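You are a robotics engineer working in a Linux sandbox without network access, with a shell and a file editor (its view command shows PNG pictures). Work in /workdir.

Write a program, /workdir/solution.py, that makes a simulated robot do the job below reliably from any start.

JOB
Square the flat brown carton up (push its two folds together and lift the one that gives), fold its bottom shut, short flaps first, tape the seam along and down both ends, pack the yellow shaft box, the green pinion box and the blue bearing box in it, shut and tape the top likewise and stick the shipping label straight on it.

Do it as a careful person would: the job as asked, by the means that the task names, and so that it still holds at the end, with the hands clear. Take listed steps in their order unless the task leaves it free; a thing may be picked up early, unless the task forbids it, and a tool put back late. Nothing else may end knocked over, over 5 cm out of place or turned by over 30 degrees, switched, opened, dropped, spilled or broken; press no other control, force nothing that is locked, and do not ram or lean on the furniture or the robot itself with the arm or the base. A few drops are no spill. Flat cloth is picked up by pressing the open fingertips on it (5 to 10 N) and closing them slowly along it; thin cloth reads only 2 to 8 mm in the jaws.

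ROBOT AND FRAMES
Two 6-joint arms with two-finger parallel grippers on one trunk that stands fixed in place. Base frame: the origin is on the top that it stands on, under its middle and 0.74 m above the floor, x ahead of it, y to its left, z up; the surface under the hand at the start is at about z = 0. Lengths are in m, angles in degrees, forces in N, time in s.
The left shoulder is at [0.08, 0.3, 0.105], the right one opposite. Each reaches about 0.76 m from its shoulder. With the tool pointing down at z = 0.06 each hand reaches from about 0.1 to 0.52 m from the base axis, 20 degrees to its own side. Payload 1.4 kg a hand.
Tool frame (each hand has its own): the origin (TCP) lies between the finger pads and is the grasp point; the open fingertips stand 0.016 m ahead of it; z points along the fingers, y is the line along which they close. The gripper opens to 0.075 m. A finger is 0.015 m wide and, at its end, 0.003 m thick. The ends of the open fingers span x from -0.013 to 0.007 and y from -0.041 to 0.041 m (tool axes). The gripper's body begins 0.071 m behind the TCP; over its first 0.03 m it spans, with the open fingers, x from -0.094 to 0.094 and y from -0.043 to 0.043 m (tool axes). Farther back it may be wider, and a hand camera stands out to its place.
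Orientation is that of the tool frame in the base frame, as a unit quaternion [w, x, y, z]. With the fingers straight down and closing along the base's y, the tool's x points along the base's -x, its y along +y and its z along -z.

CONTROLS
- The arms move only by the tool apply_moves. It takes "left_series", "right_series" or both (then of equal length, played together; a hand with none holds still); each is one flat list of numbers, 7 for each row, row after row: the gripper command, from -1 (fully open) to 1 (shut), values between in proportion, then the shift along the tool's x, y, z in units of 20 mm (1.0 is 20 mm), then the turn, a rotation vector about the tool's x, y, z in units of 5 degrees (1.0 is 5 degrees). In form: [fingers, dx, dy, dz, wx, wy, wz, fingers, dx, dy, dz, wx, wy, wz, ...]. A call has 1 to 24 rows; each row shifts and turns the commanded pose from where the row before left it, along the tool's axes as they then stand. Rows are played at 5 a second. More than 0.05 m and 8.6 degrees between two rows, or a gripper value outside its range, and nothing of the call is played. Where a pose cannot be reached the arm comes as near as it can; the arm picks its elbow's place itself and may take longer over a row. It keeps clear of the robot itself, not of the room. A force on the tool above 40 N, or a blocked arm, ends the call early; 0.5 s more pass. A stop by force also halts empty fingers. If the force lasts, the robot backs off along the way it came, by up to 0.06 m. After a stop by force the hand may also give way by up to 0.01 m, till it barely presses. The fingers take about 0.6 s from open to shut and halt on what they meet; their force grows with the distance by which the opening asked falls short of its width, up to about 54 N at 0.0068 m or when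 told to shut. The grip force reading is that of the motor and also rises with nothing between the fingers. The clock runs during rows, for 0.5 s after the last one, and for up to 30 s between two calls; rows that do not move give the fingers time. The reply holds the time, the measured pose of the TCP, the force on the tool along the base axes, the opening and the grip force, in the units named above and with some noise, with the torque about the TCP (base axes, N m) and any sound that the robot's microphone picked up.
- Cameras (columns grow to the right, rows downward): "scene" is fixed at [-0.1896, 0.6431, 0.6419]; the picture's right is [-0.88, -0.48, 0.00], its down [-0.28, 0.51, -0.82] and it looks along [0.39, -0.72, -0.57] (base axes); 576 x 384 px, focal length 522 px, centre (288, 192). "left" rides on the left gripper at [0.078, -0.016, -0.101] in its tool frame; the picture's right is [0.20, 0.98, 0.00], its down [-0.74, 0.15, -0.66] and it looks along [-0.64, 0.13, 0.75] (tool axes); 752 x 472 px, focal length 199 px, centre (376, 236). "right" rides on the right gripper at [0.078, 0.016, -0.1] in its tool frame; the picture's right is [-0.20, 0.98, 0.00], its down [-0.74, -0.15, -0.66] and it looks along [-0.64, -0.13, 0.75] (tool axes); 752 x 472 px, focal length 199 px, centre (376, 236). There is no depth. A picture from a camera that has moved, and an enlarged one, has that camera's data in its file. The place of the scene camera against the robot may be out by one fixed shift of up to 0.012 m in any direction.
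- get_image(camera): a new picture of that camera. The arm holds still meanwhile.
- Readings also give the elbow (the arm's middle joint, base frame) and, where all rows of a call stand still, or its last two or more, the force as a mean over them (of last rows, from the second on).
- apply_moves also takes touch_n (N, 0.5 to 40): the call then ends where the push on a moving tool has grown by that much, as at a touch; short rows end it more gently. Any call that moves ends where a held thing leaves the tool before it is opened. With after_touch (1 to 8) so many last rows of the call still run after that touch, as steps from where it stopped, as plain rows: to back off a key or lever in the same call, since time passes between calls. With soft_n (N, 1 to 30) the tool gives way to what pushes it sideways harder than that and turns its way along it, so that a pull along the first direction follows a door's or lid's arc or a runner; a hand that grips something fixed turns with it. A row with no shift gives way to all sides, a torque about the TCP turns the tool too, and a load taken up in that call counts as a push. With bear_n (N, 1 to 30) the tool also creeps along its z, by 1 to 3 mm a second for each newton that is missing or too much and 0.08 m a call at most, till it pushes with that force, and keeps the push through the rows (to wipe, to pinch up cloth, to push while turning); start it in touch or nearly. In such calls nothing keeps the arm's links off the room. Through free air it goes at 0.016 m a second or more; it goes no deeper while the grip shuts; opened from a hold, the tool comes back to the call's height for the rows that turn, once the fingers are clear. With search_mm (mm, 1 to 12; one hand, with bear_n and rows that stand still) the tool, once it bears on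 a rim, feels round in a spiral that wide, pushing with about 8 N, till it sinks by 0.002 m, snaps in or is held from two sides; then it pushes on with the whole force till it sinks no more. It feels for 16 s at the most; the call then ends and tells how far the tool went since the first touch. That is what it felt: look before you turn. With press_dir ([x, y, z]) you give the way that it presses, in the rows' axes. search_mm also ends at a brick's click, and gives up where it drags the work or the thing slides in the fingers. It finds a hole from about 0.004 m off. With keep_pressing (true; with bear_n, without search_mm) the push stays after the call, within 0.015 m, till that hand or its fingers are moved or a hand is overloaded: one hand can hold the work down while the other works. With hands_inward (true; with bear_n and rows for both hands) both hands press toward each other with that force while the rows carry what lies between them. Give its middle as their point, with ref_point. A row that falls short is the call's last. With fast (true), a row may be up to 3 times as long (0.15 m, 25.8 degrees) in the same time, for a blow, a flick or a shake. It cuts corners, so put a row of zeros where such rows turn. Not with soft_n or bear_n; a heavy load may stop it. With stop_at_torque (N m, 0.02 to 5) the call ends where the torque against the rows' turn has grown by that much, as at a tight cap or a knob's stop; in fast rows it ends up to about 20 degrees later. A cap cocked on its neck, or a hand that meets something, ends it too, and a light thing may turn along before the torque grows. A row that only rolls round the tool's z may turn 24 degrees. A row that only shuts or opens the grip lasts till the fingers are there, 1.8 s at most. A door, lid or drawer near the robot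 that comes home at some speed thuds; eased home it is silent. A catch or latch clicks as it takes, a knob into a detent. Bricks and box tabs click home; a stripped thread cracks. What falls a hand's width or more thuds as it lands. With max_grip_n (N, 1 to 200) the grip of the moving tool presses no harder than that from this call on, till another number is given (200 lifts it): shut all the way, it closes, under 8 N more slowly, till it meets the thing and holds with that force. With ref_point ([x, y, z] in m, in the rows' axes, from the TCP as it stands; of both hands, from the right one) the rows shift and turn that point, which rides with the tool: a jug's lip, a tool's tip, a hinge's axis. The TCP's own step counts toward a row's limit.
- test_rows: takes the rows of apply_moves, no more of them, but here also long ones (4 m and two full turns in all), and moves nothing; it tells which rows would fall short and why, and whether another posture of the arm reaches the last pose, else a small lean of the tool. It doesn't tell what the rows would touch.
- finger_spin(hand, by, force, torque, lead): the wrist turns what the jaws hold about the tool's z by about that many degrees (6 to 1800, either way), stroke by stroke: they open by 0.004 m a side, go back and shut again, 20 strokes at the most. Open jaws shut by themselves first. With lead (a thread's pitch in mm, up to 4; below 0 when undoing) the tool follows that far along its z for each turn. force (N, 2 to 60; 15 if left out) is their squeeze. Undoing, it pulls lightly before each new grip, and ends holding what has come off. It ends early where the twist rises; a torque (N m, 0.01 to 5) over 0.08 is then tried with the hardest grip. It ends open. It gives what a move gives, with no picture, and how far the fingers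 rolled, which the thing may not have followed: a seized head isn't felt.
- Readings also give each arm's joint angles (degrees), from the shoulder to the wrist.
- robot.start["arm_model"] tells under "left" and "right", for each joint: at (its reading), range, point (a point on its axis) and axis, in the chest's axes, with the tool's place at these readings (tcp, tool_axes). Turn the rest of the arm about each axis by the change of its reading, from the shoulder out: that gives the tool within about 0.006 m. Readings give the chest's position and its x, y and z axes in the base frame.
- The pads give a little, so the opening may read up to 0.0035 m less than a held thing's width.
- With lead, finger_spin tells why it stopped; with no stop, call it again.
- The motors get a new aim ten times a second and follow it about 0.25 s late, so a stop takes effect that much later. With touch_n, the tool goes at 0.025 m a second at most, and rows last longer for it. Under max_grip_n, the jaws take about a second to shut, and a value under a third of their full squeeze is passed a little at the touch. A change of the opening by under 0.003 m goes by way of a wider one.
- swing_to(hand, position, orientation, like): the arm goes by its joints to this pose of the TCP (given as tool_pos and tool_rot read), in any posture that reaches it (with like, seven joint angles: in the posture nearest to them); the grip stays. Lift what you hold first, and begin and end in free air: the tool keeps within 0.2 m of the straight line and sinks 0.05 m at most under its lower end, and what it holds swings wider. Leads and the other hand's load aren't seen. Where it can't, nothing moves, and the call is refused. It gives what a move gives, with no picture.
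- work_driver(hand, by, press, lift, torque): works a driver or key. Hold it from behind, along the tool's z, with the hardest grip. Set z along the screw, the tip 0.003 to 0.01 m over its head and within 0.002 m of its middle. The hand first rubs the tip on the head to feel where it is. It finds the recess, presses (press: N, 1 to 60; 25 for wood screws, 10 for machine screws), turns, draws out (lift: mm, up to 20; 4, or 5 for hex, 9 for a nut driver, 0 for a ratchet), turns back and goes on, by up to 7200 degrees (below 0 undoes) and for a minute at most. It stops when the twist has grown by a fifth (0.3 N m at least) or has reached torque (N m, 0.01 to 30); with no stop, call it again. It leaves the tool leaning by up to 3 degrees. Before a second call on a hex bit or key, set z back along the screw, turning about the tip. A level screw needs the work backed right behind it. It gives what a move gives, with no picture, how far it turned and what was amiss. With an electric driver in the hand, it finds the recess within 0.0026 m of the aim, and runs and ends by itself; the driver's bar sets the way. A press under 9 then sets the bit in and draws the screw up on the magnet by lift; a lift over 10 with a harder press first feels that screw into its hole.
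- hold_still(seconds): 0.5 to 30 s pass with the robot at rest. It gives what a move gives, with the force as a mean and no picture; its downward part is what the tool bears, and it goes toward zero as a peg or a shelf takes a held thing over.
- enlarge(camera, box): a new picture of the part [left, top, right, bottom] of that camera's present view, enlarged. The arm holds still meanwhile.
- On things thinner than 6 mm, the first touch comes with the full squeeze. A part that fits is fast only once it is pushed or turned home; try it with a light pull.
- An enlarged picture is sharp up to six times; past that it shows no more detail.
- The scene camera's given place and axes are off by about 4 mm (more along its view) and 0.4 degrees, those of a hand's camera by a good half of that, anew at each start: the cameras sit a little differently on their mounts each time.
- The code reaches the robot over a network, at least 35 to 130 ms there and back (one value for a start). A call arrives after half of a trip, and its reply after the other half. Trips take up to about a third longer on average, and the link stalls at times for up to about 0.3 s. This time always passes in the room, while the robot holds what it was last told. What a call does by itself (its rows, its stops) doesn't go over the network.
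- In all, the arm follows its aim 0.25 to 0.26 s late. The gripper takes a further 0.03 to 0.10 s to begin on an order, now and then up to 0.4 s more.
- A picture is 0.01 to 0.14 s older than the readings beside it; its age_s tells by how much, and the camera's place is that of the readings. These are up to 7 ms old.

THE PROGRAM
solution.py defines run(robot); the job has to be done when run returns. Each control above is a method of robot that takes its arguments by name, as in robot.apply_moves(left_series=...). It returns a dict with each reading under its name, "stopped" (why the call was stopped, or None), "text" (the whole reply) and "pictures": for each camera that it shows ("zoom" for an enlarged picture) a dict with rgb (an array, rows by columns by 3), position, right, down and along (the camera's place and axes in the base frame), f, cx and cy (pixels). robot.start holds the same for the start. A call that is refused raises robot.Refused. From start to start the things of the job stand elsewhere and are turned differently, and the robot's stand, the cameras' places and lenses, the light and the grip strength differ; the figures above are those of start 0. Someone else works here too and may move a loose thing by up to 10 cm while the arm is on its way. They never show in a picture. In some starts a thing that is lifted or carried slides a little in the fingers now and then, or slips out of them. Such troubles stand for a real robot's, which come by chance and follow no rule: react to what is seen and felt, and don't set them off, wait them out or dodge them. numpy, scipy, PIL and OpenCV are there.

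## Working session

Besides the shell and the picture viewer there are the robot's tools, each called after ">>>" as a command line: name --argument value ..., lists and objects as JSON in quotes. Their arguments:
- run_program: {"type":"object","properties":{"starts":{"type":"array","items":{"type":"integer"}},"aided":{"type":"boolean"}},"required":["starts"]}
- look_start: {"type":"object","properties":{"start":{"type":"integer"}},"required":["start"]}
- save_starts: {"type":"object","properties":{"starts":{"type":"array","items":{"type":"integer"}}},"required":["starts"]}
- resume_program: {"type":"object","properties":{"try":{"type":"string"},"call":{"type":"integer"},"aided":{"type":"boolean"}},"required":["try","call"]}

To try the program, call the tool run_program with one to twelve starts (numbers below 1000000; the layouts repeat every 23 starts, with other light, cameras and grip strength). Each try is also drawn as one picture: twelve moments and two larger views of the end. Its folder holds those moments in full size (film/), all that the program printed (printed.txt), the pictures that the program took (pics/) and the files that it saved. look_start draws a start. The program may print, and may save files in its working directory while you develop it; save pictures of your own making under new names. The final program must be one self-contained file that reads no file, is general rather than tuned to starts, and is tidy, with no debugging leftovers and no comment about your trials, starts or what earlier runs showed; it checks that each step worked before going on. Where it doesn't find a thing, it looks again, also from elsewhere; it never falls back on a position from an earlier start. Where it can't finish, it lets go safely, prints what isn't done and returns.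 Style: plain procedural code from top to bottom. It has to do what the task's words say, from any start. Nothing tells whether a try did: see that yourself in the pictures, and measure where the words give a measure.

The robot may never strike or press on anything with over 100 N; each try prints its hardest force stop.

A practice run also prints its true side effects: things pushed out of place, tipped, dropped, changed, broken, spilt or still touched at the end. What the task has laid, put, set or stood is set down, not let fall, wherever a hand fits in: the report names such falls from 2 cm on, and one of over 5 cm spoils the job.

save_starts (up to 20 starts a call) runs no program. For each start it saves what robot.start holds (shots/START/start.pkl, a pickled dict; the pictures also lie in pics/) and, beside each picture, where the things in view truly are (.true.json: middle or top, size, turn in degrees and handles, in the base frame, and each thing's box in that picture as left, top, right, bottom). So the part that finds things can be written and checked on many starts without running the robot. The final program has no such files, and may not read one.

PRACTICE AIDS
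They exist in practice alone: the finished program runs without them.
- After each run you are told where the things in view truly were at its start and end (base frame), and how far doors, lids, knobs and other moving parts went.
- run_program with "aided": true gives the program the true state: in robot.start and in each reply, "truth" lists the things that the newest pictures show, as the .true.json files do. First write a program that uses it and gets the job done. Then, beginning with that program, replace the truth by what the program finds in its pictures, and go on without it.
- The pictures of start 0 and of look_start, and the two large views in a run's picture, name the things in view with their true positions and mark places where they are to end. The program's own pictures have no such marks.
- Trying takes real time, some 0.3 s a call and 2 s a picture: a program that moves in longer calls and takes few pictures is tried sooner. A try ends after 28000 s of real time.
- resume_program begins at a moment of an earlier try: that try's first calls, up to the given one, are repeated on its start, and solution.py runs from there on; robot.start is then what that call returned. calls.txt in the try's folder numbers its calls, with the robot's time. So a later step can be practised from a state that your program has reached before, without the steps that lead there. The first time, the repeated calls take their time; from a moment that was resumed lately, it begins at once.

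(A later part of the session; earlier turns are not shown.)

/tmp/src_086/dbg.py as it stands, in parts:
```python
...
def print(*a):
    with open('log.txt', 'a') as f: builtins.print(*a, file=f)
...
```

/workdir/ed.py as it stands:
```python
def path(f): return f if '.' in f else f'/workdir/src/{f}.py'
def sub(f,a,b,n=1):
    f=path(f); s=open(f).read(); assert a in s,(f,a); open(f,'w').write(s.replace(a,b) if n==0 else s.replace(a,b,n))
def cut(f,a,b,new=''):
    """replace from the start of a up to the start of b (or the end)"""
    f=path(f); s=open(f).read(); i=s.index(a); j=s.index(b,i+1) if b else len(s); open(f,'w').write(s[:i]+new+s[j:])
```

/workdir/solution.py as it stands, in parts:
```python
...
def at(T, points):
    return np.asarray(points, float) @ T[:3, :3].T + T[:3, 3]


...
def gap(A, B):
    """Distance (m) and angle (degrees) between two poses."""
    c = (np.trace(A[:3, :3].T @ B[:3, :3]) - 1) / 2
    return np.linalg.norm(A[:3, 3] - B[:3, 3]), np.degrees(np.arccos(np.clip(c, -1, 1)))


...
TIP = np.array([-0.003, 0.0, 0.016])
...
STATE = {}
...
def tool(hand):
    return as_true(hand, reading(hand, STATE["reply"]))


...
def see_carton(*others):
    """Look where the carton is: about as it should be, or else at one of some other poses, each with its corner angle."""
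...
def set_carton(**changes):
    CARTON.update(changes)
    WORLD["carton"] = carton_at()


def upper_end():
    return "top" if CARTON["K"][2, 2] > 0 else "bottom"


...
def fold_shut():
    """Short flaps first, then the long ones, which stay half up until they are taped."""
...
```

```bash
cd /workdir && cat src/carton.py && cat src/main.py
```

```text
# ---------------------------------------------------------------- handling the carton

CARTON = {"K": None, "corner": 2.0, "bottom": [0.0] * 4, "top": [0.0] * 4}
END = {"bottom": -1, "top": 1}
WORK, SEAM_HEADING = np.array([0.25, 0.0, 0.0]), 25.0
TAPER, HOLDER = "left", "right"     # As the gun lies, only the left hand can draw it along the seam away from the robot.


def carton_at(**changes):
    return carton_blocks(**{**CARTON, **changes})


def set_carton(**changes):
    CARTON.update(changes)
    WORLD["carton"] = carton_at()


def upper_end():
    return "top" if CARTON["K"][2, 2] > 0 else "bottom"


def on_table(K, height=0.0, **changes):
    lowest = min(T[2, 3] - np.abs(T[2, :3]) @ half for T, half in carton_at(K=K, **changes))
    return shifted(K, (height - lowest) * Z)


def facing(K, long):
    """Which of the two long or the two short walls is on each hand's side."""
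    k = int(long)
    if (K @ carton_walls(90)[k][0])[1, 0] < 0:
        k += 2
    return {"left": k, "right": (k + 2) % 4}


def squeeze_plan(goal, lift):
    """Both hands' poses before, on and after two walls. To lift, the fingers stand steeply: only their ends have grip."""
    K = CARTON["K"]
    share = np.clip(np.arange(-2, 9) / 6, 0, 1)
    path = np.array([K, K] + [on_table(blend(K, goal, s), lift) for s in share[2:-2]] + [goal, goal])
    tilts = np.linspace(-1, 1, 9) * (32 if lift else 72)
    toward, first, last = grid(np.arange(0, 360, 10), tilts, tilts)
    apart = np.outer([0.025] + [0] * 9 + [0.025], Z)
    holds = touching(apart, pointing(toward[:, None], first[:, None] + np.outer(last - first, share), 0), -Z, 0.06)
    room = np.array([0, 0.07, 0.036]) - 0.03 * np.abs(np.column_stack([0 * toward, cos(toward), sin(toward)]))
    handy = sum(T[2, :3] * max(0, 0.12 - T[2, 3]) + T[0, :3] * max(0, 0.3 - T[0, 3]) * (lift > 0) for T in (K, goal))
    options, outward = {}, {}
    for hand, k in facing(path[5], abs(path[5, 1, 1]) > abs(path[5, 1, 0])).items():
        wall = carton_walls(CARTON["corner"])[k][0]
        spots = pose(X * CARD / 2 + np.clip(handy @ wall[:3, :3], -room, room), frame(X, Y))
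        options[hand], outward[hand] = path @ wall @ spots[:, None] @ holds, (path @ wall)[:, :3, 0]
    extra = (0.3 if lift else 0.8) * sin(toward) ** 4 + (first / 90) ** 4 + (last / 90) ** 4 + ((last - first) / 80) ** 2
    return best_pair(options, 0.06, [carton_at(K=T) for T in path], dict.fromkeys(SIDE, extra)), outward


def carry(goal):
    """Take the carton between both hands and slide it to another pose, or lift it if it is to be tipped."""
    goal = on_table(goal)
    lift = 0.015 if goal[2, :3] @ CARTON["K"][2, :3] < 0.9 else 0.0
    tracks, outward = squeeze_plan(goal, lift)
    for hand in SIDE:
        GRIP[hand] = 0.06
        travel(hand, tracks[hand][0])
    carton_stayed()
    pressed = {hand: [pressing(hand, shifted(T, -0.004 * out), (at(T, TIP), -6 * out)) for T, out in zip(tracks[hand], outward[hand])]
               for hand in SIDE}
    move({hand: [tracks[hand][1], pressed[hand][1]] for hand in SIDE}, 0.06)
    sh("squeeze")  # DBG
    move({hand: pressed[hand][2:6] for hand in SIDE}, 0.06, 22)
    sh("half")  # DBG
    move({hand: pressed[hand][6:-1] for hand in SIDE}, 0.06, 22)
    sh("carried")  # DBG
    move({hand: tracks[hand][-2:] for hand in SIDE}, 0.06)
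    set_carton(K=goal)


def level_pose(yaw):
    """The carton the same way up as it is, in the work place and with its length along a heading."""
    K = CARTON["K"]
    return pose(WORK, rot(Z, yaw + 180 * round((bearing(K[:3, 0]) - yaw) / 180)) @ rot(X, 0 if K[2, 2] > 0 else 180))


def bring(goal, within=0.015):
    """Carry the carton to a pose, until it is seen to stand there."""
    for _ in range(4):
        before = CARTON["K"]
        distance, angle = gap(before, on_table(goal))
        if distance < within and angle < 400 * within:
            return
        try:
            carry(goal)
        except NoRoom:
            carry(shifted(goal, 0.02 * X))
        see_carton((before, CARTON["corner"]))
        sh("brought", [])  # DBG
        if CARTON["K"][2, :3] @ goal[2, :3] < 0.9:
            break
    raise Trouble("the carton did not go where it should")


def turn_over(*poses):
    """Bring the carton to one pose after the other, from the one that has the same side up as it has now."""
    first = np.argmax([K[2, :3] @ CARTON["K"][2, :3] for K in poses])
    bring(poses[first])
    for before, K in zip(poses[first:], poses[first + 1:]):
        try:
            bring(K)
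        except NoRoom:
            bring(shifted(before, 0.02 * X), 0.01)
            bring(K)


def hinge_frame(k):
    """An upper flap's hinge: x outward, z along the open flap."""
    end, (T, _, height) = upper_end(), carton_walls(CARTON["corner"])[k]
    return CARTON["K"] @ T @ pose(END[end] * height / 2 * Z, rot(X, 0 if end == "top" else 180))


def flaps_at(angles):
    """The carton's blocks when some of the upper flaps, given by number, stand at other angles."""
    end = upper_end()
    return carton_at(**{end: [angles.get(k, now) for k, now in enumerate(CARTON[end])]})


def flap_options(hinge, angles):
    """Ways to bend a flap with shut fingers: poses before it and on it, their cost, and the forces needed."""
    askew, tilt, raising, roll = grid(np.arange(-90, 91, 10), np.arange(20, 61, 5), (0, 15), np.arange(-45, 46, 15))
    F = hinge @ pose(R=rot(Y, -angles))
    F[0] = F[0] @ pose(0.025 * X)
    axes = pointing((bearing(-hinge[:3, 0]) + askew)[:, None], tilt[:, None] - np.outer(raising, angles / 135), roll[:, None])
    pushes = -np.interp(angles, (0, 30, 90), (1, 4, 4.5))[:, None] * F[:, :3, 0]
    return touching((F @ [CARD / 2, 0, 0.072, 1])[:, :3], axes, -F[:, :3, 0], 0.0), (askew / 100) ** 2 + (roll / 100) ** 2, pushes


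def sweep(first, last, count=10):
    return np.array([first, *np.linspace(first, last, count)])


def approach(tracks):
    for hand, track in tracks.items():
        GRIP[hand] = 0.0
        travel(hand, track[0])


def bend(tracks, pushes, seconds):
    if move({hand: [pressing(hand, T, (at(T, TIP), push)) for T, push in zip(track, pushes[hand])][1:] for hand, track in tracks.items()}, 0.08):
        raise Trouble("a hand met something at the flaps")
    pause(seconds)
    sh("bent")  # DBG


def push_flap(hand, k, angles):
    """Bend one flap and let it spring back."""
    ways, cost, push = flap_options(hinge_frame(k), angles)
    track = best_option(hand, ways, 0.0, [flaps_at({k: a}) for a in angles], [body_now(OTHER[hand])] * len(angles), cost)
    approach({hand: track})
    bend({hand: track}, {hand: push}, 3)
    go(hand, track[-2:0:-1])


def crease_short_flaps():
    """Bend both in so far that they spring back to level.

    Over the packed boxes the far one can't go that far. It is held down until a long flap leans over it."""
    flaps, side = facing(CARTON["K"], False), facing(CARTON["K"], True)[HOLDER]
    packed = upper_end() == "top"
    angles = {TAPER: sweep(0, 133 if packed else 148), HOLDER: sweep(0, 148)}
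    options, extra, pushes = {}, {}, {}
    for hand in SIDE:
        options[hand], extra[hand], pushes[hand] = flap_options(hinge_frame(flaps[hand]) @ pose(0.025 * packed * Y), angles[hand])
    if packed:
        extra[TAPER] = extra[TAPER] + awkwardness(TAPER, options[TAPER][:, -1:], 0.0, [flaps_at({side: 50, flaps[TAPER]: 140})])
    tracks = best_pair(options, 0.0, [flaps_at({flaps[TAPER]: a, flaps[HOLDER]: b}) for a, b in zip(angles[TAPER], angles[HOLDER])], extra)
    approach(tracks)
    carton_stayed()
    bend(tracks, pushes, 4)
    if packed:
        low = tracks[TAPER][-1]
        move({HOLDER: tracks[HOLDER][-2:3:-1], TAPER: [pressing(TAPER, low, (at(low, TIP), -9 * Z))] * 6}, 0.12)
        set_carton(top=[{flaps[TAPER]: 133, flaps[HOLDER]: 88}.get(k, 0) for k in range(4)])
        sh("held")  # DBG
        push_flap(HOLDER, side, sweep(0, 50, 4))
        tracks = {TAPER: np.array([*tracks[TAPER], low])}
    move({hand: track[-2:3:-1] for hand, track in tracks.items()}, 0.12)
    sh("free")  # DBG
    set_carton(**{upper_end(): [28 * (packed and k == side) if k % 2 else 88 for k in range(4)]})


def crease_long_flaps():
    """Bend both down flat; they spring back half way.

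    One that already leans in goes first. It then holds the short flaps and the carton down for the other one."""
    flaps = facing(CARTON["K"], True)
    now = {hand: CARTON[upper_end()][k] for hand, k in flaps.items()}
    angles = {hand: sweep(min(now[hand], 25), 90, 7) for hand in SIDE}
    second, first = sorted(SIDE, key=now.get)
    if now[first] > now[second] + 15:
        angles = {first: np.append(angles[first], [90] * 7), second: np.insert(angles[second], 1, [angles[second][0]] * 7)}
    options, extra, pushes = {}, {}, {}
    for hand in SIDE:
        options[hand], extra[hand], pushes[hand] = flap_options(hinge_frame(flaps[hand]), angles[hand])
    pushes[first][8:] *= 2.3
    tracks = best_pair(options, 0.0, [flaps_at({flaps["left"]: a, flaps["right"]: b}) for a, b in zip(angles["left"], angles["right"])], extra)
    approach(tracks)
    carton_stayed()
    bend(tracks, pushes, 4)
    move({first: tracks[first][6:1:-1], second: tracks[second][-2:-7:-1]}, 0.12)
    sh("free")  # DBG
    set_carton(**{upper_end(): [88, 50, 88, 50]})


# ---------------------------------------------------------------- the job

def stand_bottom_up():
    if abs(CARTON["K"][2, 1]) > 0.9:
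        square_up()
    turn_over(lying_pose(), lying_pose() @ pose(-0.03 * X, rot(X, -90)))


def stand_upright():
    """End over end, in two goes; askew in between if the hands have to pass the leaflet."""
    taped = STATE.setdefault("taped", taping_pose())
    R = STATE.setdefault("bottom up", level_pose(0)[:3, :3])
    on_end = pose(WORK + 0.042 * X, rot(Z, -14 * (LEAFLET in PLACE)) @ rot(Y, 90) @ R)
    turn_over(taped, on_end, pose(WORK, rot(Z, SEAM_HEADING) @ rot(Y, 180) @ R))


def let_go():
    """Take the hands off the work and put down what they hold."""
    draw_back()
    if "gun rest" in STATE:
        with_gun(STATE["gun hand"])
    if len(LOAD[STATE["packer"]]):
        set_box_down(*STATE["picked"])
    for hand in SIDE:
        travel(hand, rest_pose(hand))


STEPS = [("find the things", survey),
         ("make room", make_room),
         ("square the carton up", square_up),
         ("stand it bottom up", stand_bottom_up),
         ("fold the bottom shut", fold_shut),
         ("tape the bottom", tape_seam),
         ("stand it upright", stand_upright),
         ("pack the boxes", pack),
         ("fold the top shut", fold_shut),
         ("tape the top", tape_seam),
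         ("stick the label on", stick_label),
         ("put things back", put_things_back)]


def attempt(what, step):
    """Do a step; when it goes wrong, let go, look again and begin it anew. Tells whether it got done."""
    troubles = Trouble, STATE["robot"].Refused
    for tried in range(4):
        try:
            if tried and step is not survey:
                see_carton()
            step()
            return True
        except troubles as trouble:
            print(f"Could not {what}: {trouble}.")
            import traceback; print("      at", *[f"{f.name}:{f.lineno}" for f in traceback.extract_tb(trouble.__traceback__)][1:])  # DBG
            mark("trouble")  # DBG
            if tried >= STATE.get("patience", 9): return False  # DBG
        try:
            let_go()
        except troubles as trouble:
            print(f"Could not let go: {trouble}.")
    return False


def run(robot):
    connect(robot)
    STATE.update(packer=HOLDER, packed=set(), labels=[])
    for k, (what, step) in enumerate(STEPS):
        if not attempt(what, step):
            print("Not done:", ", ".join(what for what, _ in STEPS[k:]))
            return
        mark(what)  # DBG
    print("Done.")
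```

```bash
cd /workdir && cat src/tape.py; grep -n "def see_flaps" -A32 src/see.py
```

```text
# ---------------------------------------------------------------- taping

def seam_frame():
    """In the middle of the carton's upper face, x along the seam and away from the robot."""
    K = CARTON["K"]
    return flat_pose(K[0, 3], K[1, 3], wrap(bearing(K[:3, 0]), 180), K[2, 3] + (HEIGHT + CARD) / 2)


def gun_hold(hand):
    """How to hold the gun where it lies and where it is to lie: from straight above, or leaning as far as the reach asks for."""
    holds = GUN_HOLD @ pose(R=rot(Y, -np.arange(0, 41, 4)))
    margins = [inverse(hand, G @ holds)[1] for G in (PLACE[GUN], STATE.get("gun rest", PLACE[GUN]))]
    return holds[np.argmax(np.minimum(np.min(margins, 0), 14))]


def gun_lifted(hand, T):
    """Two poses on the way up from the table; far out, the hand has to come nearer as it rises."""
    inward = (arm_base(hand) - T[:3, 3]) * (1, 1, 0)
    nearer = np.clip(np.linalg.norm(inward) - 0.3, 0, 0.07)
    return shifted(T, np.outer((0.025, 0.09), Z) + np.outer((nearer / 7, nearer), unit(inward)))


def roll_colours(hand):
    """What the hand's camera shows on each square millimetre of the held gun's roll."""
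    x, y = np.mgrid[-ROLL:ROLL:0.001, -ROLL:ROLL:0.001]
    picture = take(hand)
    picture["robot"][:] = False
    side = at(tool(hand) @ inv(STATE["gun hold"]), ROLL_MIDDLE + np.stack([x, y, 0 * x + 0.025], -1))
    return sampled(picture, side)["colours"] * (np.hypot(x, y) < ROLL - 0.006)


def gun_stayed(hand):
    """Make sure that the red hub shows as it did when the gun was taken; if not, the gun has slid and is laid down."""
    before, now = STATE["roll"], roll_colours(hand)
    changed = cv2.erode(np.uint8((before | now) & (RED | ORANGE) == RED | ORANGE), np.ones((2, 2))).sum()
    print("   hub", changed, np.count_nonzero(before & RED), np.count_nonzero(now & RED), np.count_nonzero(now & ORANGE))  # DBG
    if changed > 200:
        put_gun_down(hand)
        raise Slipped("the tape gun has slid in the fingers")


def take_gun(hand):
    GRIP[hand] = 0.075
    for _ in range(3):
        travel(hand, raised(hand, PLACE[GUN] @ gun_hold(hand), 0.07))
        if still_there(GUN, hand):
            break
    STATE["gun hold"] = gun_hold(hand)
    STATE.setdefault("gun home", PLACE[GUN])
    STATE.setdefault("gun rest", PLACE[GUN])
    T = PLACE[GUN] @ STATE["gun hold"]
    GRIP[hand] = 0.06
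    go(hand, [raised(hand, T, 0.06), shifted(T, 0.025 * Z), T], 0.08)
    jaws(hand, 0.0, max_grip_n=200)
    if abs(opening(hand) - 0.022) > 0.006:
        raise Slipped("the tape gun is not in the fingers")
    carrying(hand, carried(inv(STATE["gun hold"]), GUN_BALLS), 3.9)
    STATE["roll"] = roll_colours(hand)
    del WORLD[GUN]
    go(hand, gun_lifted(hand, T), 0.08)


def put_gun_down(hand):
    T = STATE["gun rest"] @ STATE["gun hold"]
    low, high = gun_lifted(hand, T)
    travel(hand, high)
    go(hand, [low, shifted(T, 0.006 * Z)], 0.08)
    carrying(hand)
    go(hand, T, 0.02)
    jaws(hand, 0.06)
    go(hand, [shifted(T, 0.025 * Z), raised(hand, T, 0.07)])
    put(GUN, STATE["gun rest"])
    still_there(GUN, hand)
    if gap(PLACE[GUN] @ STATE["gun hold"], T)[0] > 0.035:
        raise Slipped("the tape gun does not lie where it should")
    del STATE["gun rest"]


def gun_frame(S, x, z, lean):
    return S @ pose((x, 0, z), rot(Y, -lean) @ np.column_stack([-X, Z, Y]))


def gun_pose(S, x, z, lean, ahead=0.0, up=0.0):
    """The command that brings the roller to a place in the seam's plane and lets it press ahead and upward."""
    T = gun_frame(S, x, z, lean) @ STATE["gun hold"]
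    return pressing(TAPER, T, (at(S, (x, 0, z)), S[:3, :3] @ (ahead, 0, up)))


# The roller's way: place along the seam, height over it, the handle's slope, and the push ahead and upward.
# It rounds the far edge with little force, for there the soft arm would let it run away.
OUT = LENGTH / 2 + CARD + ROLLER
ONTO_THE_END = [(-OUT - 0.025, -0.024, 76, 0, 0), (-OUT, -0.024, 76, 1, 0), (-OUT, -0.024, 76, 5, 0)]
UP_THE_END = [(-OUT, -0.048, 76, 5.5, 0), (-OUT, -0.025, 76, 5.5, 0), (-OUT, -0.002, 76, 5.5, 0)]
OVER_THE_EDGE = [(-OUT, height, 76, 4.4, 0) for height in np.arange(0.007, 0.05, 0.007)]
ONTO_THE_SEAM = [(-OUT + 0.026, ROLLER, 76, 0.5, -1), (-OUT + 0.026, ROLLER, 76, 0.7, -5), (-0.09, ROLLER, 77, 0.7, -6.5)]
HANDLE_BACK = [(-0.09, ROLLER, slope, 0.5, -5) for slope in (83, 89)]
ALONG_THE_SEAM = [(-0.06, ROLLER, 77, 0.5, -6.5), (0, ROLLER, 68, 0.5, -6.5), (0.06, ROLLER, 54, 0.5, -6.5)]
ROUND_THE_EDGE = [(0.118, ROLLER, 40, 0.3, -6), (OUT - ROLLER, ROLLER, 35, 0, -2.5), (OUT + 0.008, 0.004, 32, 0, -1), (OUT + 0.006, -0.01, 28, 0, -0.5)]
DOWN_THE_END = [(OUT, -0.013, 25, -6.5, -0.5), (OUT, -0.055, 27, -6.5, -0.5)]
CUT_OFF = [(OUT, -0.05, slope, -4, 0) for slope in (45, 53, 60, 66)]


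def swept(S, way):
    """The balls that the arm with the gun fills on a way."""
    poses = np.array([gun_pose(S, *step[:3]) for step in way])
    return arm_balls(TAPER, inverse(TAPER, poses)[0], gripper_balls(TAPER)).reshape(-1, 4)


def roller():
    return (inv(seam_frame()) @ tool(TAPER) @ inv(STATE["gun hold"]))[:3, 3]


def holding(T, ahead):
    """The command with which the free hand holds the carton down against the roller's push.

    An arm that is told to be more than 0.1 m from where it is counts as blocked."""
    told = pressing(HOLDER, T, (at(T, TIP), -(16 if abs(ahead) >= 1 else 12) * Z - 0.3 * ahead * seam_frame()[:3, 0]))
    return blend(told, T, np.clip((gap(tool(HOLDER), told)[0] - 0.087) / gap(T, told)[0], 0, 1))


def roll(way, held):
    """Lead the gun along a way, steering it back to the seam, while the other hand keeps pressing. Returns what was heard."""
    steer, STATE["heard"] = STATE["steer"], ""
    for step in way:
        for _ in range(2):
            stopped = move({TAPER: gun_pose(seam_frame() @ pose(steer), *step), HOLDER: holding(held, step[3])}, 0.05, 22)
            gunlog(step)  # DBG
            if not stopped:
                break
        _, aside, height = roller()
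        if step[0] < 0.1 and (abs(aside) > 0.028 or height < step[1] - 0.025):
            raise Trouble("the roller has run off the seam")
        steer[1] = np.clip(steer[1] - 0.5 * aside, -0.012, 0.012)
    return STATE["heard"]


def stick(way, held):
    """Roll from a way's first place to its last. If no tape is heard coming off, the seam must lie to one side."""
    for aside in (0, -0.011, 0.022, -0.033):
        set_carton(K=shifted(CARTON["K"], aside * seam_frame()[:3, 1]))
        if aside: print("   stop: aside", aside)  # DBG
        roll(way[:1], held)
        if "rip" in roll(way[1:], held):
            return
    raise Trouble("the tape does not take")


def hold_down(spots, towards, rolls, width, way):
    """Press the free hand's fingers on the carton, where the gun will pass them by. Returns the pose that touches.

    Open fingers come from higher up, astride the seam, and take both long flaps down with them."""
    hand, S, astride = HOLDER, seam_frame(), width > 0.05
    k, toward, tilt, roll = grid(range(len(spots)), towards, np.arange(10, 61, 5), rolls)
    options = S @ touching(np.array(spots)[k], pointing(toward, tilt, roll), -Z, width)
    blocks = [carton_at(**{upper_end(): [90] * 4})] * 2
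    high, low = best_option(hand, np.stack([shifted(options, (0.065 if astride else 0.03) * Z), options], 1), width, blocks,
                            [swept(S, way) + (0, 0, 0, 0.018)] * 2, tilt / 150)
    GRIP[hand] = width
    travel(hand, high)
    if astride:
        carton_stayed()
        high, low = shifted(np.array([high, low]), -(lag(hand) @ S[:3, 1]) * S[:3, 1])
    go(hand, [high, low, pressing(hand, low, (at(low, TIP), -8 * Z))], 0.06)
    go(hand, holding(low, 1), 0.06)
    sh("hold", [hand]); print("   holder", (1000 * (at(tool(hand), TIP) - at(low, TIP)) @ S[:3, :3]).round())  # DBG
    if astride and at(tool(hand), TIP)[2] > at(low, TIP)[2] + 0.006:
        raise Trouble("the long flaps do not go down")
    return low


def lift_off(held, dodges=()):
    """Take the free hand off the carton. If the other arm is in its way, that tries some other stands."""
    for dodge in (*dodges, None):
        if not go(HOLDER, [held, shifted(held, 0.03 * Z)], 0.08):
            return
        if dodge:
            roll([dodge], held)
    raise Trouble("the arms are in each other's way")


def bring_gun():
    carton_stayed()
    travel(TAPER, gun_pose(seam_frame(), -OUT - 0.04, 0, 76))
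    gun_stayed(TAPER)
    go(TAPER, gun_pose(seam_frame(), -OUT - 0.04, *ONTO_THE_END[0][1:]), 0.05)


def lay_tape():
    """Up the near end, along the seam and down the far end. Where the roller meets the card tells how to correct its way."""
    steer = STATE["steer"] = np.zeros(3)
    held = hold_down([(0.078, 0.001, 0)], np.arange(-40, 41, 5), 0, 0.075, UP_THE_END + ONTO_THE_SEAM)
    heard = roll(ONTO_THE_END, held)
    steer[0] = np.clip(roller()[0] + OUT - 0.004, -0.015, 0.018)
    if "rip" not in heard and "rip" not in roll(ONTO_THE_END[-1:], held):
        stick(ONTO_THE_END, held)
    stick(UP_THE_END, held)
    steer[0] = np.clip(roller()[0] + OUT - 0.004, steer[0], steer[0] + 0.014)
    for step in OVER_THE_EDGE:
        if roller()[0] - steer[0] < 0.013 - OUT:
            roll([step], held)
    stick(ONTO_THE_SEAM, held)
    set_carton(**{upper_end(): [90] * 4})
    lift_off(held, HANDLE_BACK)
    held = hold_down([(x, -0.063, 0) for x in (-0.03, 0, 0.03)], np.arange(50, 131, 10), (-90, 0, 90), 0.01, ONTO_THE_SEAM + ALONG_THE_SEAM + ROUND_THE_EDGE + DOWN_THE_END)
    roll(ALONG_THE_SEAM, held)
    steer[2] = top = np.clip(roller()[2] - ROLLER, -0.008, 0.015)
    for _ in range(3):
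        roll(ROUND_THE_EDGE, held)
        steer[2] -= np.clip(roller()[2] - top - ROUND_THE_EDGE[-1][1], 0, 0.008)
        roll(DOWN_THE_END[:1], held)
        if roller()[2] < top + 0.004:
            break
        steer[2] -= 0.005
    stick(DOWN_THE_END, held)
    for step in CUT_OFF:
        if "snap" in roll([step], held):
            break
    roll([(OUT + 0.05, -0.06, step[2], 0, 0), (OUT + 0.05, 0.03, 58, 0, 0)], held)
    lift_off(held)


def with_gun(hand, *actions):
    """Take the gun, do some things with it and put it down; take it up again whenever it slips out on the way."""
    STATE["gun hand"] = hand
    for action in (*actions, lambda: put_gun_down(hand)):
        for tries_left in (3, 2, 1, 0):
            try:
                if not WEIGHT[hand]:
                    take_gun(hand)
                action()
                break
            except Slipped:
                lost(GUN, hand)
                if not tries_left or action is lay_tape:
                    raise


def is_taped(tails):
    """Whether tape shows all along the seam and so far down both ends. Taped card is richer in colour."""
    S, end = seam_frame(), LENGTH / 2 + CARD
    along, across = np.arange(-end - tails, end + tails, 0.002), np.linspace(-0.07, 0.07, 71)
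    below = np.maximum(np.abs(along) - end, 0)
    track = np.column_stack([np.clip(along, -end, end), 0 * along, -below])
    outward = np.where(below[:, None] > 0, np.outer(np.sign(along), X), Z)
    pictures = [look(TAPER, at(S, (0.22, 0.12, 0.06)), at(S, (0.1, 0, -0.03))),
                look(HOLDER, at(S, (-0.25, -0.12, 0.12)), at(S, (-0.1, 0, -0.03)))]
    taped = np.zeros(len(track), bool)
    for picture in pictures + overview():
        strip = sampled(picture, at(S, track[:, None] + np.outer(across, Y)))
        richness = np.log((strip["rgb"][..., 0] + 1.0) / (strip["rgb"][..., 2] + 1.0))
        plain = np.median(richness[:, np.abs(across) > 0.045], 1)
        sides = [np.median(richness[:, np.abs(across - y) < 0.005], 1) for y in (-0.007, 0.007)]
        in_view = np.sum(outward * unit(at(inv(S), picture["pose"][:3, 3]) - track), 1) > 0.3
        taped |= in_view & (plain > 0.2) & (np.minimum(*sides) > plain + 0.2)
    print("   tape", "".join("#" if t else "." for t in taped[::2]))  # DBG
    return np.convolve(taped, np.ones(5), "valid").all()


def taping_pose():
    """The carton in the work place, swung round the holding arm so far that the gun's handle will clear what stands beyond it."""
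    def room(swing):
        S = swing @ flat_pose(*WORK[:2], SEAM_HEADING, HEIGHT)
        return min(0.03, off_blocks(carried(gun_frame(S, *DOWN_THE_END[-1][:3]), GUN_BALLS), things("carton", GUN, *BOXES)))

    swings = pose(arm_base(HOLDER), rot(Z, range(8))) @ pose(-arm_base(HOLDER))
    return max(swings, key=room) @ level_pose(SEAM_HEADING)


def tape_seam():
    """Lay a strip along the seam, and another one if that has left a gap."""
    for tails in (0.056, 0.038, 0.038):
        bring(taping_pose())
        with_gun(TAPER, bring_gun, lay_tape)
        mark("tape laid")  # DBG
        see_carton()
        if is_taped(tails):
            return
    raise Trouble("the tape does not cover the seam")


def fold_shut():
    """Short flaps first, then the long ones, which stay half up until they are taped."""
    for _ in range(5):
        flaps = CARTON[upper_end()]
        if min(flaps[0::2]) < 70 and max(flaps[1::2]) < 40:
            bring(level_pose(SEAM_HEADING if upper_end() == "top" else 90))
            crease_short_flaps()
        elif min(flaps[1::2]) < 40:
            bring(level_pose(SEAM_HEADING) if upper_end() == "top" else taping_pose())
            crease_long_flaps()
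        else:
            return
        see_carton()
        mark("flaps")  # DBG
    raise Trouble("the flaps do not stay down")
216:def see_flaps(views):
217-    """Correct the angles of the upper flaps where the outline clearly speaks against them, the worst one first."""
218-    end, changes = upper_end(), [(k, angle) for k in range(4) for angle in (0, 25, 50)] + [(0, 90), (2, 90)]
219-    for _ in range(4):
220-        options = [CARTON[end]] + [[angle if i == k else old for i, old in enumerate(CARTON[end])] for k, angle in changes]
221-        merits = np.array([score(views, carton_shape(**{end: angles})) for angles in options])
222-        if merits.max() < 1.012 * merits[0]:
223-            return
224-        print("      flaps", CARTON[end], options[merits.argmax()], (100 * merits.max() / merits[0] - 100).round(1))  # DBG
225-        set_carton(**{end: options[merits.argmax()]})
226-        set_carton(**match_carton(views, 0.01, CARTON["K"], CARTON["corner"])[1])
227-
228-
229-def see_heading(scene):
230-    """From afar, the fixed camera tells better than the hands' cameras how the standing carton is turned.
231-
232-    That takes a plain background."""
233-    K = CARTON["K"]
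234-    alike, found = match_carton(carton_views([scene], K[:3, 3], 0.28), 0.01, K, CARTON["corner"])
235-    if alike > 0.8 and LEAFLET not in PLACE:
236-        set_carton(K=moved(K, (0, 0, 0.7 * np.clip(wrap(bearing(found["K"][:3, 0]) - bearing(K[:3, 0])), -7, 7))))
237-    dbg_carton(alike, CARTON)  # DBG
238-
239-
240-def carton_outline(scene):
241-    """Where the fixed camera shows card, and where it could, at and next to the carton."""
242-    view, = carton_views([scene], CARTON["K"][:3, 3], 0.32)
243-    near = cv2.dilate(painted(view, carton_shape()), np.ones((25, 25))) > 0
244-    contents = painted(view, [(at(PLACE[name], cuboid(0, np.add(size, 0.025))), 1) for name, size in BOXES.items()])
245-    arms = np.vstack([body_now(hand) for hand in SIDE])
246-    arms[:, 3] += 0.11 * arms[:, 2]         # Close to the camera, their outline is less sure.
247-    return view["colours"] & BROWN > 0, near & (contents == 0) & ~covered(view, arms) & (cv2.erode(view["seen"], np.ones((7, 7))) > 0)
248-
```

```bash
cd /workdir && ls runs | tail -15 && ls runs/086_start249 runs/086_start249/film && python -c "
from PIL import Image
import glob
for f in sorted(glob.glob('runs/086_start249/film/*'))[-3:]+['runs/086_start249/film.png']:
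    print(f, Image.open(f).size)"
```

```text
084_start232
084_start235
085_start232
086_start247
086_start248
086_start249
086_start250
086_start251
086_start252
086_start253
086_start254
086_start255
086_start256
086_start257
086_start258
runs/086_start249:
calls.txt
film
film.png
pics
printed.txt
solution.py

runs/086_start249/film:
00_0s.png
01_46s.png
02_139s.png
03_197s.png
04_276s.png
05_355s.png
06_492s.png
07_549s.png
08_655s.png
09_712s.png
10_866s.png
11_948s.png
runs/086_start249/film/09_712s.png (640, 400)
runs/086_start249/film/10_866s.png (640, 400)
runs/086_start249/film/11_948s.png (640, 400)
runs/086_start249/film.png (1280, 1000)
```

```bash
cd /workdir && cat src/label.py src/room.py; sed -n 248,300p src/see.py
```

```text
# ---------------------------------------------------------------- the label

PINCH = np.array([-0.04, -0.003, 0.0])


def labeller():
    return nearer_hand(PLACE[LABEL][:3, 3])


def label_frame():
    """Where the label is to lie: on the long flap that is farther from the feeder."""
    return seam_frame() @ pose(-(0.04 * SIDE[labeller()] + 0.005) * Y)


def laying_way():
    """Poses of the label's pinched end: down on to the flap with the free end first, then back off it."""
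    places = ((-0.029, 0.08), (-0.029, 0.055), (-0.034, 0.043), (-0.041, 0.028), (-0.045, 0.01), (-0.055, 0.015), (-0.085, 0.024))
    return label_frame() @ pose([(x, 0, z) for x, z in places], rot(Y, 27))


def take_label():
    """Pinch the end that stands out from the feeder. Returns the tool's pose against that end."""
    hand = labeller()
    GRIP[hand] = 0.03
    search(LABEL, hand, PLACE[LABEL][:3, 3])
    askew, slope, side = grid(np.arange(-55, 56, 5), np.arange(15, 46, 6), (1, -1))
    holds = placing(np.zeros(3), frame(heading(askew), np.outer(side, Z)))
    pinches = PLACE[LABEL] @ pose(PINCH, rot(Y, slope)) @ holds
    extra = awkwardness(hand, laying_way()[::2] @ holds[:, None], 0.01, [carton_at()] * 4) + (askew / 90) ** 2 + (slope / 50) ** 4
    before, T = best_option(hand, np.stack([pinches @ pose(-0.035 * Z), pinches], 1), 0.03, extra=extra, but=[LABEL])
    held = holds[np.argmin(np.abs(pinches - T).sum((1, 2)))]
    k = np.argmin(np.abs(pinches - T).sum((1, 2))); print("   pinch", askew[k], slope[k], side[k], extra[k].round(2))  # DBG
    travel(hand, before)
    go(hand, T, 0.04)
    jaws(hand, 0.0, max_grip_n=200)
    out = -PLACE[LABEL][:3, 0]
    go(hand, [raised(hand, shifted(T, d * out), height) for d, height in ((0.02, 0.02), (0.03, 0.04), (0.04, 0.08))], 0.03)
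    carrying(hand, carried(inv(held), np.vstack([string_of((0, y, 0), (0.08, y, -0.015), 0.012, 4) for y in (-0.028, 0.028)])))
    lab("lifted")  # DBG
    return held


def press_label(x, y):
    """Press the free hand's fingertips on a place of the label. Returns the way back."""
    hand = OTHER[labeller()]
    toward, tilt = grid(np.arange(70, 111, 10), np.arange(10, 41, 5))
    options = label_frame() @ touching(np.array([x, y, 0]), pointing(-SIDE[hand] * toward, tilt, 0), -Z, 0.03)
    high, low = best_option(hand, np.stack([shifted(options, 0.03 * Z), options], 1), 0.03, [carton_at()] * 2, [body_now(OTHER[hand])] * 2)
    GRIP[hand] = 0.03
    travel(hand, high)
    go(hand, [low, pressing(hand, low, (at(low, TIP), -8 * Z))], 0.05)
    pause(1)
    lab("pressed")  # DBG
    return [low, high]


def check_label():
    """Make sure that the whole label lies on the top, square with the carton."""
    hand, S = OTHER[labeller()], seam_frame()
    picture = look(hand, at(S, (0, 0.06 * SIDE[hand], 0.2)), label_frame()[:3, 3])
    x, y = np.meshgrid(np.arange(-0.11, 0.11, 0.001), SIDE[hand] * np.arange(-0.07, 0.085, 0.001))
    top = sampled(picture, at(S, np.stack([x, y, 0 * x], -1)))
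    paper = cv2.morphologyEx(np.uint8(top["colours"] & BROWN == 0) & top["seen"], cv2.MORPH_OPEN, np.ones((15, 15)))
    angle = cv2.minAreaRect(cv2.findNonZero(paper))[2] if paper.any() else 0
    print("   label seen", round(wrap(angle, 90), 1), paper.sum())  # DBG
    share = paper.sum() * 0.001 ** 2 / np.prod(LABEL_SIZE[:2])
    if share < 0.2:
        STATE["labels"] = []
        raise Trouble("the label is not on the carton")
    if share < 0.7 or abs(wrap(angle, 90)) > 8:
        raise Trouble("the label does not lie flat and straight")


def lay_label():
    """Lay its free end on a flap, lower the rest, and press it on with the other hand before letting go."""
    hand = labeller()
    try:
        if not len(LOAD[hand]):
            if hand != TAPER:
                bring(level_pose(70))
            STATE["label hold"] = take_label()
        way = laying_way() @ STATE["label hold"]
        travel(hand, way[0])
        carton_stayed()
        lab("above")  # DBG
        go(hand, way[1:5], 0.03)
    except Slipped:
        carrying(hand)
        raise
    carrying(hand)
    STATE["labels"] = [inv(CARTON["K"]) @ label_frame()]
    back = press_label(0.018, 0)
    jaws(hand, 0.01)
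    go(hand, way[5:], 0.03)
    travel(hand, rest_pose(hand))
    go(OTHER[hand], back, 0.05)


def stick_label():
    if not STATE["labels"]:
        lay_label()
    for aside in (-0.02, 0.02):
        go(OTHER[labeller()], press_label(-0.018, aside), 0.05)
    see_carton()
    lab("end")  # DBG
    check_label()


# ---------------------------------------------------------------- making room, and putting things back

def move_leaflet(goal):
    """Slide it by the two ends of its foot plate."""
    holds, board = {}, leaflet_blocks(pose())[:1]
    for hand, side in SIDE.items():
        spots = grid((0, 0.02, 0.04, 0.06), side * (LEAFLET_FOOT[1] / 2 - 0.022), 0.002)
        poses = fingertips_on(spots, -side * np.arange(20, 71, 10), (20, 30, 40, 50), side * np.arange(30, 121, 15))
        holds[hand] = np.array([T for T in poses if off_blocks(carried(T, finger_balls(0)), board) > 0.0065])
    for _ in range(4):
        before = PLACE[LEAFLET]
        if gap(before, goal)[0] < 0.02 and gap(before, goal)[1] < 6:
            return
        slide_flat(before, goal, holds, leaflet_blocks)
        put_leaflet(goal)
        see_leaflet(overview() + [take("scene")], [blend(before, goal, s) for s in np.linspace(0, 1, 5)])
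    raise Trouble("the leaflet does not slide")


def gun_lying(x, y, yaw):
    """The gun's pose on the table, given by the place where it is held."""
    return flat_pose(x, y, yaw, GUN_LEVEL) @ pose(-GUN_HOLD[:3, 3] * (1, 1, 0))


def pass_gun(giver, goal):
    """Get the gun to a place on the other hand's side, by way of a spot that both hands reach."""
    if SIDE[giver] * (PLACE[GUN] @ GUN_HOLD)[1, 3] > 0.1:
        spots = np.array([gun_lying(*place) for place in zip(*grid(np.arange(0.22, 0.39, 0.02), np.arange(-0.08, 0.09, 0.02), range(120, 241, 10)))])
        cost = np.exp(-off_blocks(np.array([carried(G, GUN_BALLS) for G in spots]), things(GUN)) / 0.02)
        for hand in SIDE:
            ways = np.array([[T, *gun_lifted(hand, T)] for T in spots @ GUN_HOLD])
            lifted = arm_balls(hand, inverse(hand, ways[:, -1])[0], carried(inv(GUN_HOLD), GUN_BALLS))
            room = np.minimum(off_blocks(lifted, things(GUN)), off_itself(hand, lifted))
            cost += awkwardness(hand, ways, 0.06, but=[GUN]) + np.exp(-room / 0.02)
        print("   hand over", (spots[cost.argmin()] @ GUN_HOLD)[:2, 3], round(bearing(spots[cost.argmin()][:3, 0])), cost.min().round(2))  # DBG
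        STATE["gun rest"] = spots[cost.argmin()]
        with_gun(giver)
        travel(giver, rest_pose(giver))
    if gap(PLACE[GUN], goal)[0] > 0.05:
        STATE["gun rest"] = goal
        with_gun(OTHER[giver])


def make_room():
    """Clear the work place, and lay the gun where the hand that tapes can take it."""
    for name in BOXES:
        if np.min(SIDE[STATE["packer"]] * outline(PLACE[name], BOXES[name])[:, 1]) < 0.27:
            set_aside(name)
    if LEAFLET in PLACE:
        move_leaflet(STATE["edge"] @ pose((-0.135, min(STATE["homes"][LEAFLET][1, 3], -0.15), 0)))
    if nearer_hand(STATE["homes"][GUN][:3, 3]) != TAPER:
        pass_gun(HOLDER, gun_lying(0.48, 0.34, -90))


def put_things_back():
    """Undo what was done to make room; the carton has to give way for that."""
    gun_passed = nearer_hand(STATE["gun home"][:3, 3]) != TAPER
    if gun_passed or LEAFLET in PLACE:
        bring(shifted(level_pose(75), (-0.03, 0.2, 0)), 0.025)
    if gun_passed:
        pass_gun(TAPER, STATE["gun home"])
    if LEAFLET in PLACE:
        see_leaflet(overview() + [take("scene")], [PLACE[LEAFLET]])
        move_leaflet(STATE["homes"][LEAFLET])
    let_go()


def carton_stayed():
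    """Make sure that the fixed camera shows the carton as it did when that was last looked at."""
    (before, seen_before), (now, seen_now) = STATE["outline"], carton_outline(take("scene"))
    changed = cv2.erode(np.uint8((before ^ now) & seen_before & seen_now), np.ones((3, 3)))
    share = changed.sum() / (1000 + np.count_nonzero((before | now) & seen_before & seen_now))
    print(f"   stayed {share:.3f}", np.count_nonzero((before | now) & seen_before & seen_now)) if share > 0.004 else 0  # DBG
    if share > 0.04:
        raise Trouble("the carton has been moved")


def see_carton(*others):
    """Look where the carton is: about as it should be, or else at one of some other poses, each with its corner angle."""
    for reach in (0.02, 0.15):
        views = carton_views(overview(), CARTON["K"][:3, 3], 0.27 + reach / 2)
        alike, found = max((match_carton(views, reach, *guess) for guess in ((CARTON["K"], CARTON["corner"]), *others)), key=lambda fit: fit[0])
        dbg_carton(alike, found)  # DBG
        if alike > (0.87 if reach < 0.1 else 0.75):
            set_carton(**found)
            scene = take("scene")
            if abs(CARTON["K"][2, 2]) > 0.9:
                see_flaps(views)
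                see_heading(scene)
            STATE["outline"] = carton_outline(scene)
            return
    raise Trouble("the carton can't be made out")


def slots_show(pictures, K):
    """How much darker it is where the slots between the upper flaps of a flat carton would be."""
    x, z = np.meshgrid(np.linspace(-0.055, -0.015, 41), [s * v for s in (1, -1) for v in np.linspace(0.065, 0.125, 10)])
    depths = [0.0]
    for p in pictures:
        strip = sampled(p, at(K, np.stack([x, 0 * x - 0.006, z], -1)))
        rows = strip["rgb"][strip["seen"].all(1)][..., 0] + 1.0
        depths += list(1 - rows.min(1) / np.median(rows, 1))
    return np.mean(depths)


def find_flat_carton(pictures):
    """Find it by its outline. The fold that rises is the one farther from the slots."""
    for spot in likely_spots(BROWN, 0.01, 0.25, pictures, 0.2 * X, 0.7):
        views = sorted(carton_views(pictures, spot, 0.32), key=lambda view: -np.count_nonzero(view["colours"] & BROWN))[:8]
        set_carton(K=pose(spot, rot(X, -90)))
        rough = max((moved(CARTON["K"], (0, 0, yaw)) for yaw in range(0, 180, 10)), key=lambda K: score(views, carton_shape(K=K)))
        alike, found = match_carton(views, 0.04, rough, 2)
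        dbg_carton(alike, found); print("   slots", [slots_show(pictures, moved(found["K"], (0, 0, a))).round(2) for a in (0, 180)])  # DBG
        if alike > 0.7:
            set_carton(K=max((moved(found["K"], (0, 0, yaw)) for yaw in (0, 180)), key=lambda K: slots_show(pictures, K)))
            STATE["outline"] = carton_outline(take("scene"))
            return
    raise Trouble("the flat carton is nowhere to be seen")
```

View /workdir/runs/086_start249/film.png

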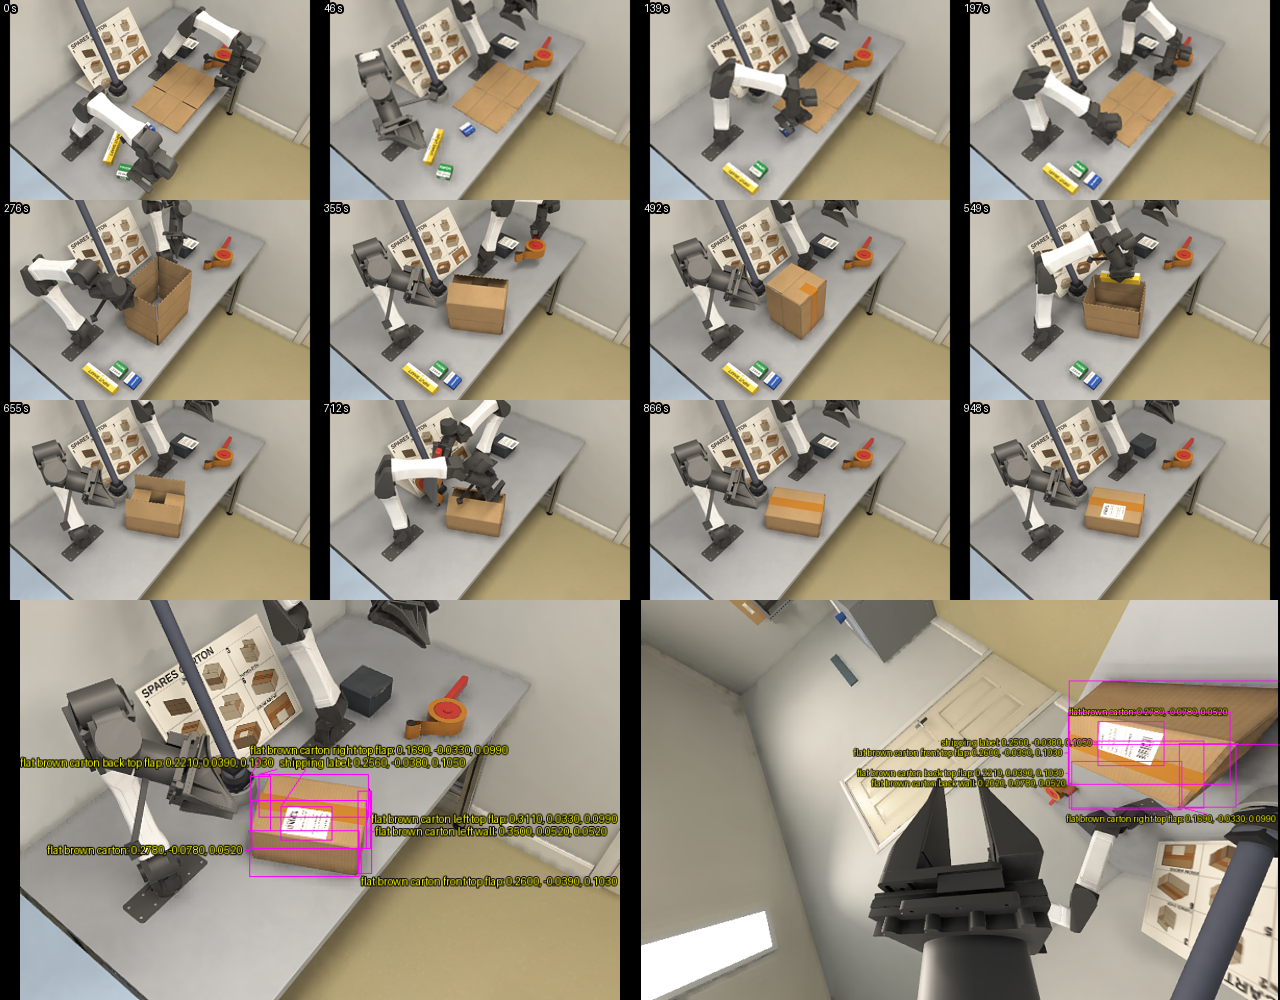

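```bash
cd /workdir && python - <<'E'
exec(open('ed.py').read())
sub('tape','''    if astride and at(tool(hand), TIP)[2] > at(low, TIP)[2] + 0.006:
        raise Trouble''','''    if astride and at(tool(hand), TIP)[2] > at(low, TIP)[2] + 0.006:
        STATE["flaps stuck"] = True
        raise Trouble''')
sub('tape','''    """Lay a strip along the seam, and another one if that has left a gap."""
''','''    """Lay a strip along the seam, and another one if that has left a gap.

    Long flaps that have stuck before are bent anew, unless they are seen to lie low enough."""
    if STATE.pop("flaps stuck", False):
        set_carton(**{upper_end(): [88, 34, 88, 34]})
        see_carton()
        fold_shut()
''')
E
./final.sh && diff solution.py final_086.py; cat final.sh
```

```text
  2407  14347 110130 solution.py
16:29:33
2038d2037
<         STATE["flaps stuck"] = True
2141,2147c2140
<     """Lay a strip along the seam, and another one if that has left a gap.
< 
<     Long flaps that have stuck before are bent anew, unless they are seen to lie low enough."""
<     if STATE.pop("flaps stuck", False):
<         set_carton(**{upper_end(): [88, 34, 88, 34]})
<         see_carton()
<         fold_shut()
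---
>     """Lay a strip along the seam, and another one if that has left a gap."""
#!/bin/bash
cd /workdir
cat $(cat parts.txt) | grep -v '# DBG$' > solution.py
python3 -c "import ast;ast.parse(open('/workdir/solution.py').read())"
python3 -m pyflakes solution.py 2>/dev/null
wc solution.py; date +%T
```

>>> run_program --starts '[248]'

```text
start 248: the program ran to its end; ended at 989 s after 621 calls; force stops 0; side effects: none; picture: runs/088_start248/film.png
truly, at the start (base frame, m): flat brown carton middle [0.235, 0.205, 0.002], turned 90.0 degrees; yellow shaft box middle [0.118, -0.111, 0.017], turned -150.0 degrees; flat brown carton inside top [0.28, 0.205, 0.089], turned 90.0 degrees; green pinion box middle [0.227, 0.028, 0.015], turned 129.0 degrees; blue bearing box middle [0.348, -0.197, 0.01], turned -6.0 degrees; shipping label middle [0.092, 0.6, 0.075], turned 90.0 degrees; flat brown carton back bottom flap middle [0.329, 0.375, 0.012], turned to 0.0 degrees (shut 90.0, open 0.0); flat brown carton front bottom flap middle [0.329, 0.205, 0.002], turned to 0.0 degrees (shut 90.0, open 0.0); flat brown carton left bottom flap middle [0.325, 0.17, 0.009], turned to 0.0 degrees (shut 90.0, open 0.0); flat brown carton back wall middle [0.235, 0.375, 0.012], turned to 178.0 degrees (shut 90.0, open 0.0); flat brown carton left wall middle [0.235, 0.17, 0.009], turned to 2.0 degrees (shut 90.0, open 0.0); flat brown carton back top flap middle [0.141, 0.375, 0.012], turned to 0.0 degrees (shut 90.0, open 0.0); flat brown carton front top flap middle [0.141, 0.205, 0.002], turned to 0.0 degrees (shut 90.0, open 0.0); flat brown carton left top flap middle [0.145, 0.17, 0.009], turned to 0.0 degrees (shut 90.0, open 0.0); red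 tape gun middle [0.28, 0.686, 0.029], turned -82.0 degrees
truly, at the end (base frame, m): flat brown carton middle [0.292, -0.065, 0.052], turned -154.0 degrees; shipping label middle [0.263, -0.028, 0.105], turned -63.0 degrees; flat brown carton back top flap middle [0.23, 0.05, 0.103], turned to 90.0 degrees (shut 90.0, open 0.0); flat brown carton left top flap middle [0.323, 0.045, 0.099], turned to 90.0 degrees (shut 90.0, open 0.0); flat brown carton front top flap middle [0.273, -0.026, 0.103], turned to 90.3 degrees (shut 90.0, open 0.0); flat brown carton back wall middle [0.211, 0.089, 0.052], turned to 91.7 degrees (shut 90.0, open 0.0); flat brown carton left wall middle [0.361, 0.065, 0.052], turned to 88.3 degrees (shut 90.0, open 0.0); flat brown carton right top flap middle [0.18, -0.022, 0.099], turned to 90.0 degrees (shut 90.0, open 0.0)
truly, parts that move: flat brown carton back bottom flap turns from 90 (shut) to 0 (open) degrees: 0 at the start, 0 to 90.3 on the way, 90 at the end; flat brown carton front bottom flap turns from 90 (shut) to 0 (open) degrees: 0 at the start, 0 to 90.3 on the way, 90.1 at the end; flat brown carton left bottom flap turns from 90 (shut) to 0 (open) degrees: 0 at the start, 0 to 148.2 on the way, 89.8 at the end; flat brown carton back wall turns from 90 (shut) to 0 (open) degrees: 178 at the start, 45 to 178 on the way, 91.7 at the end; flat brown carton left wall turns from 90 (shut) to 0 (open) degrees: 2 at the start, 2 to 135 on the way, 88.3 at the end; flat brown carton back top flap turns from 90 (shut) to 0 (open) degrees: 0 at the start, -1.1 to 90.3 on the way, 90 at the end; flat brown carton front top flap turns from 90 (shut) to 0 (open) degrees: 0 at the start, 0 to 90.3 on the way, 90.3 at the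 end; flat brown carton left top flap turns from 90 (shut) to 0 (open) degrees: 0 at the start, 0 to 123.5 on the way, 90 at the end
Done.
```

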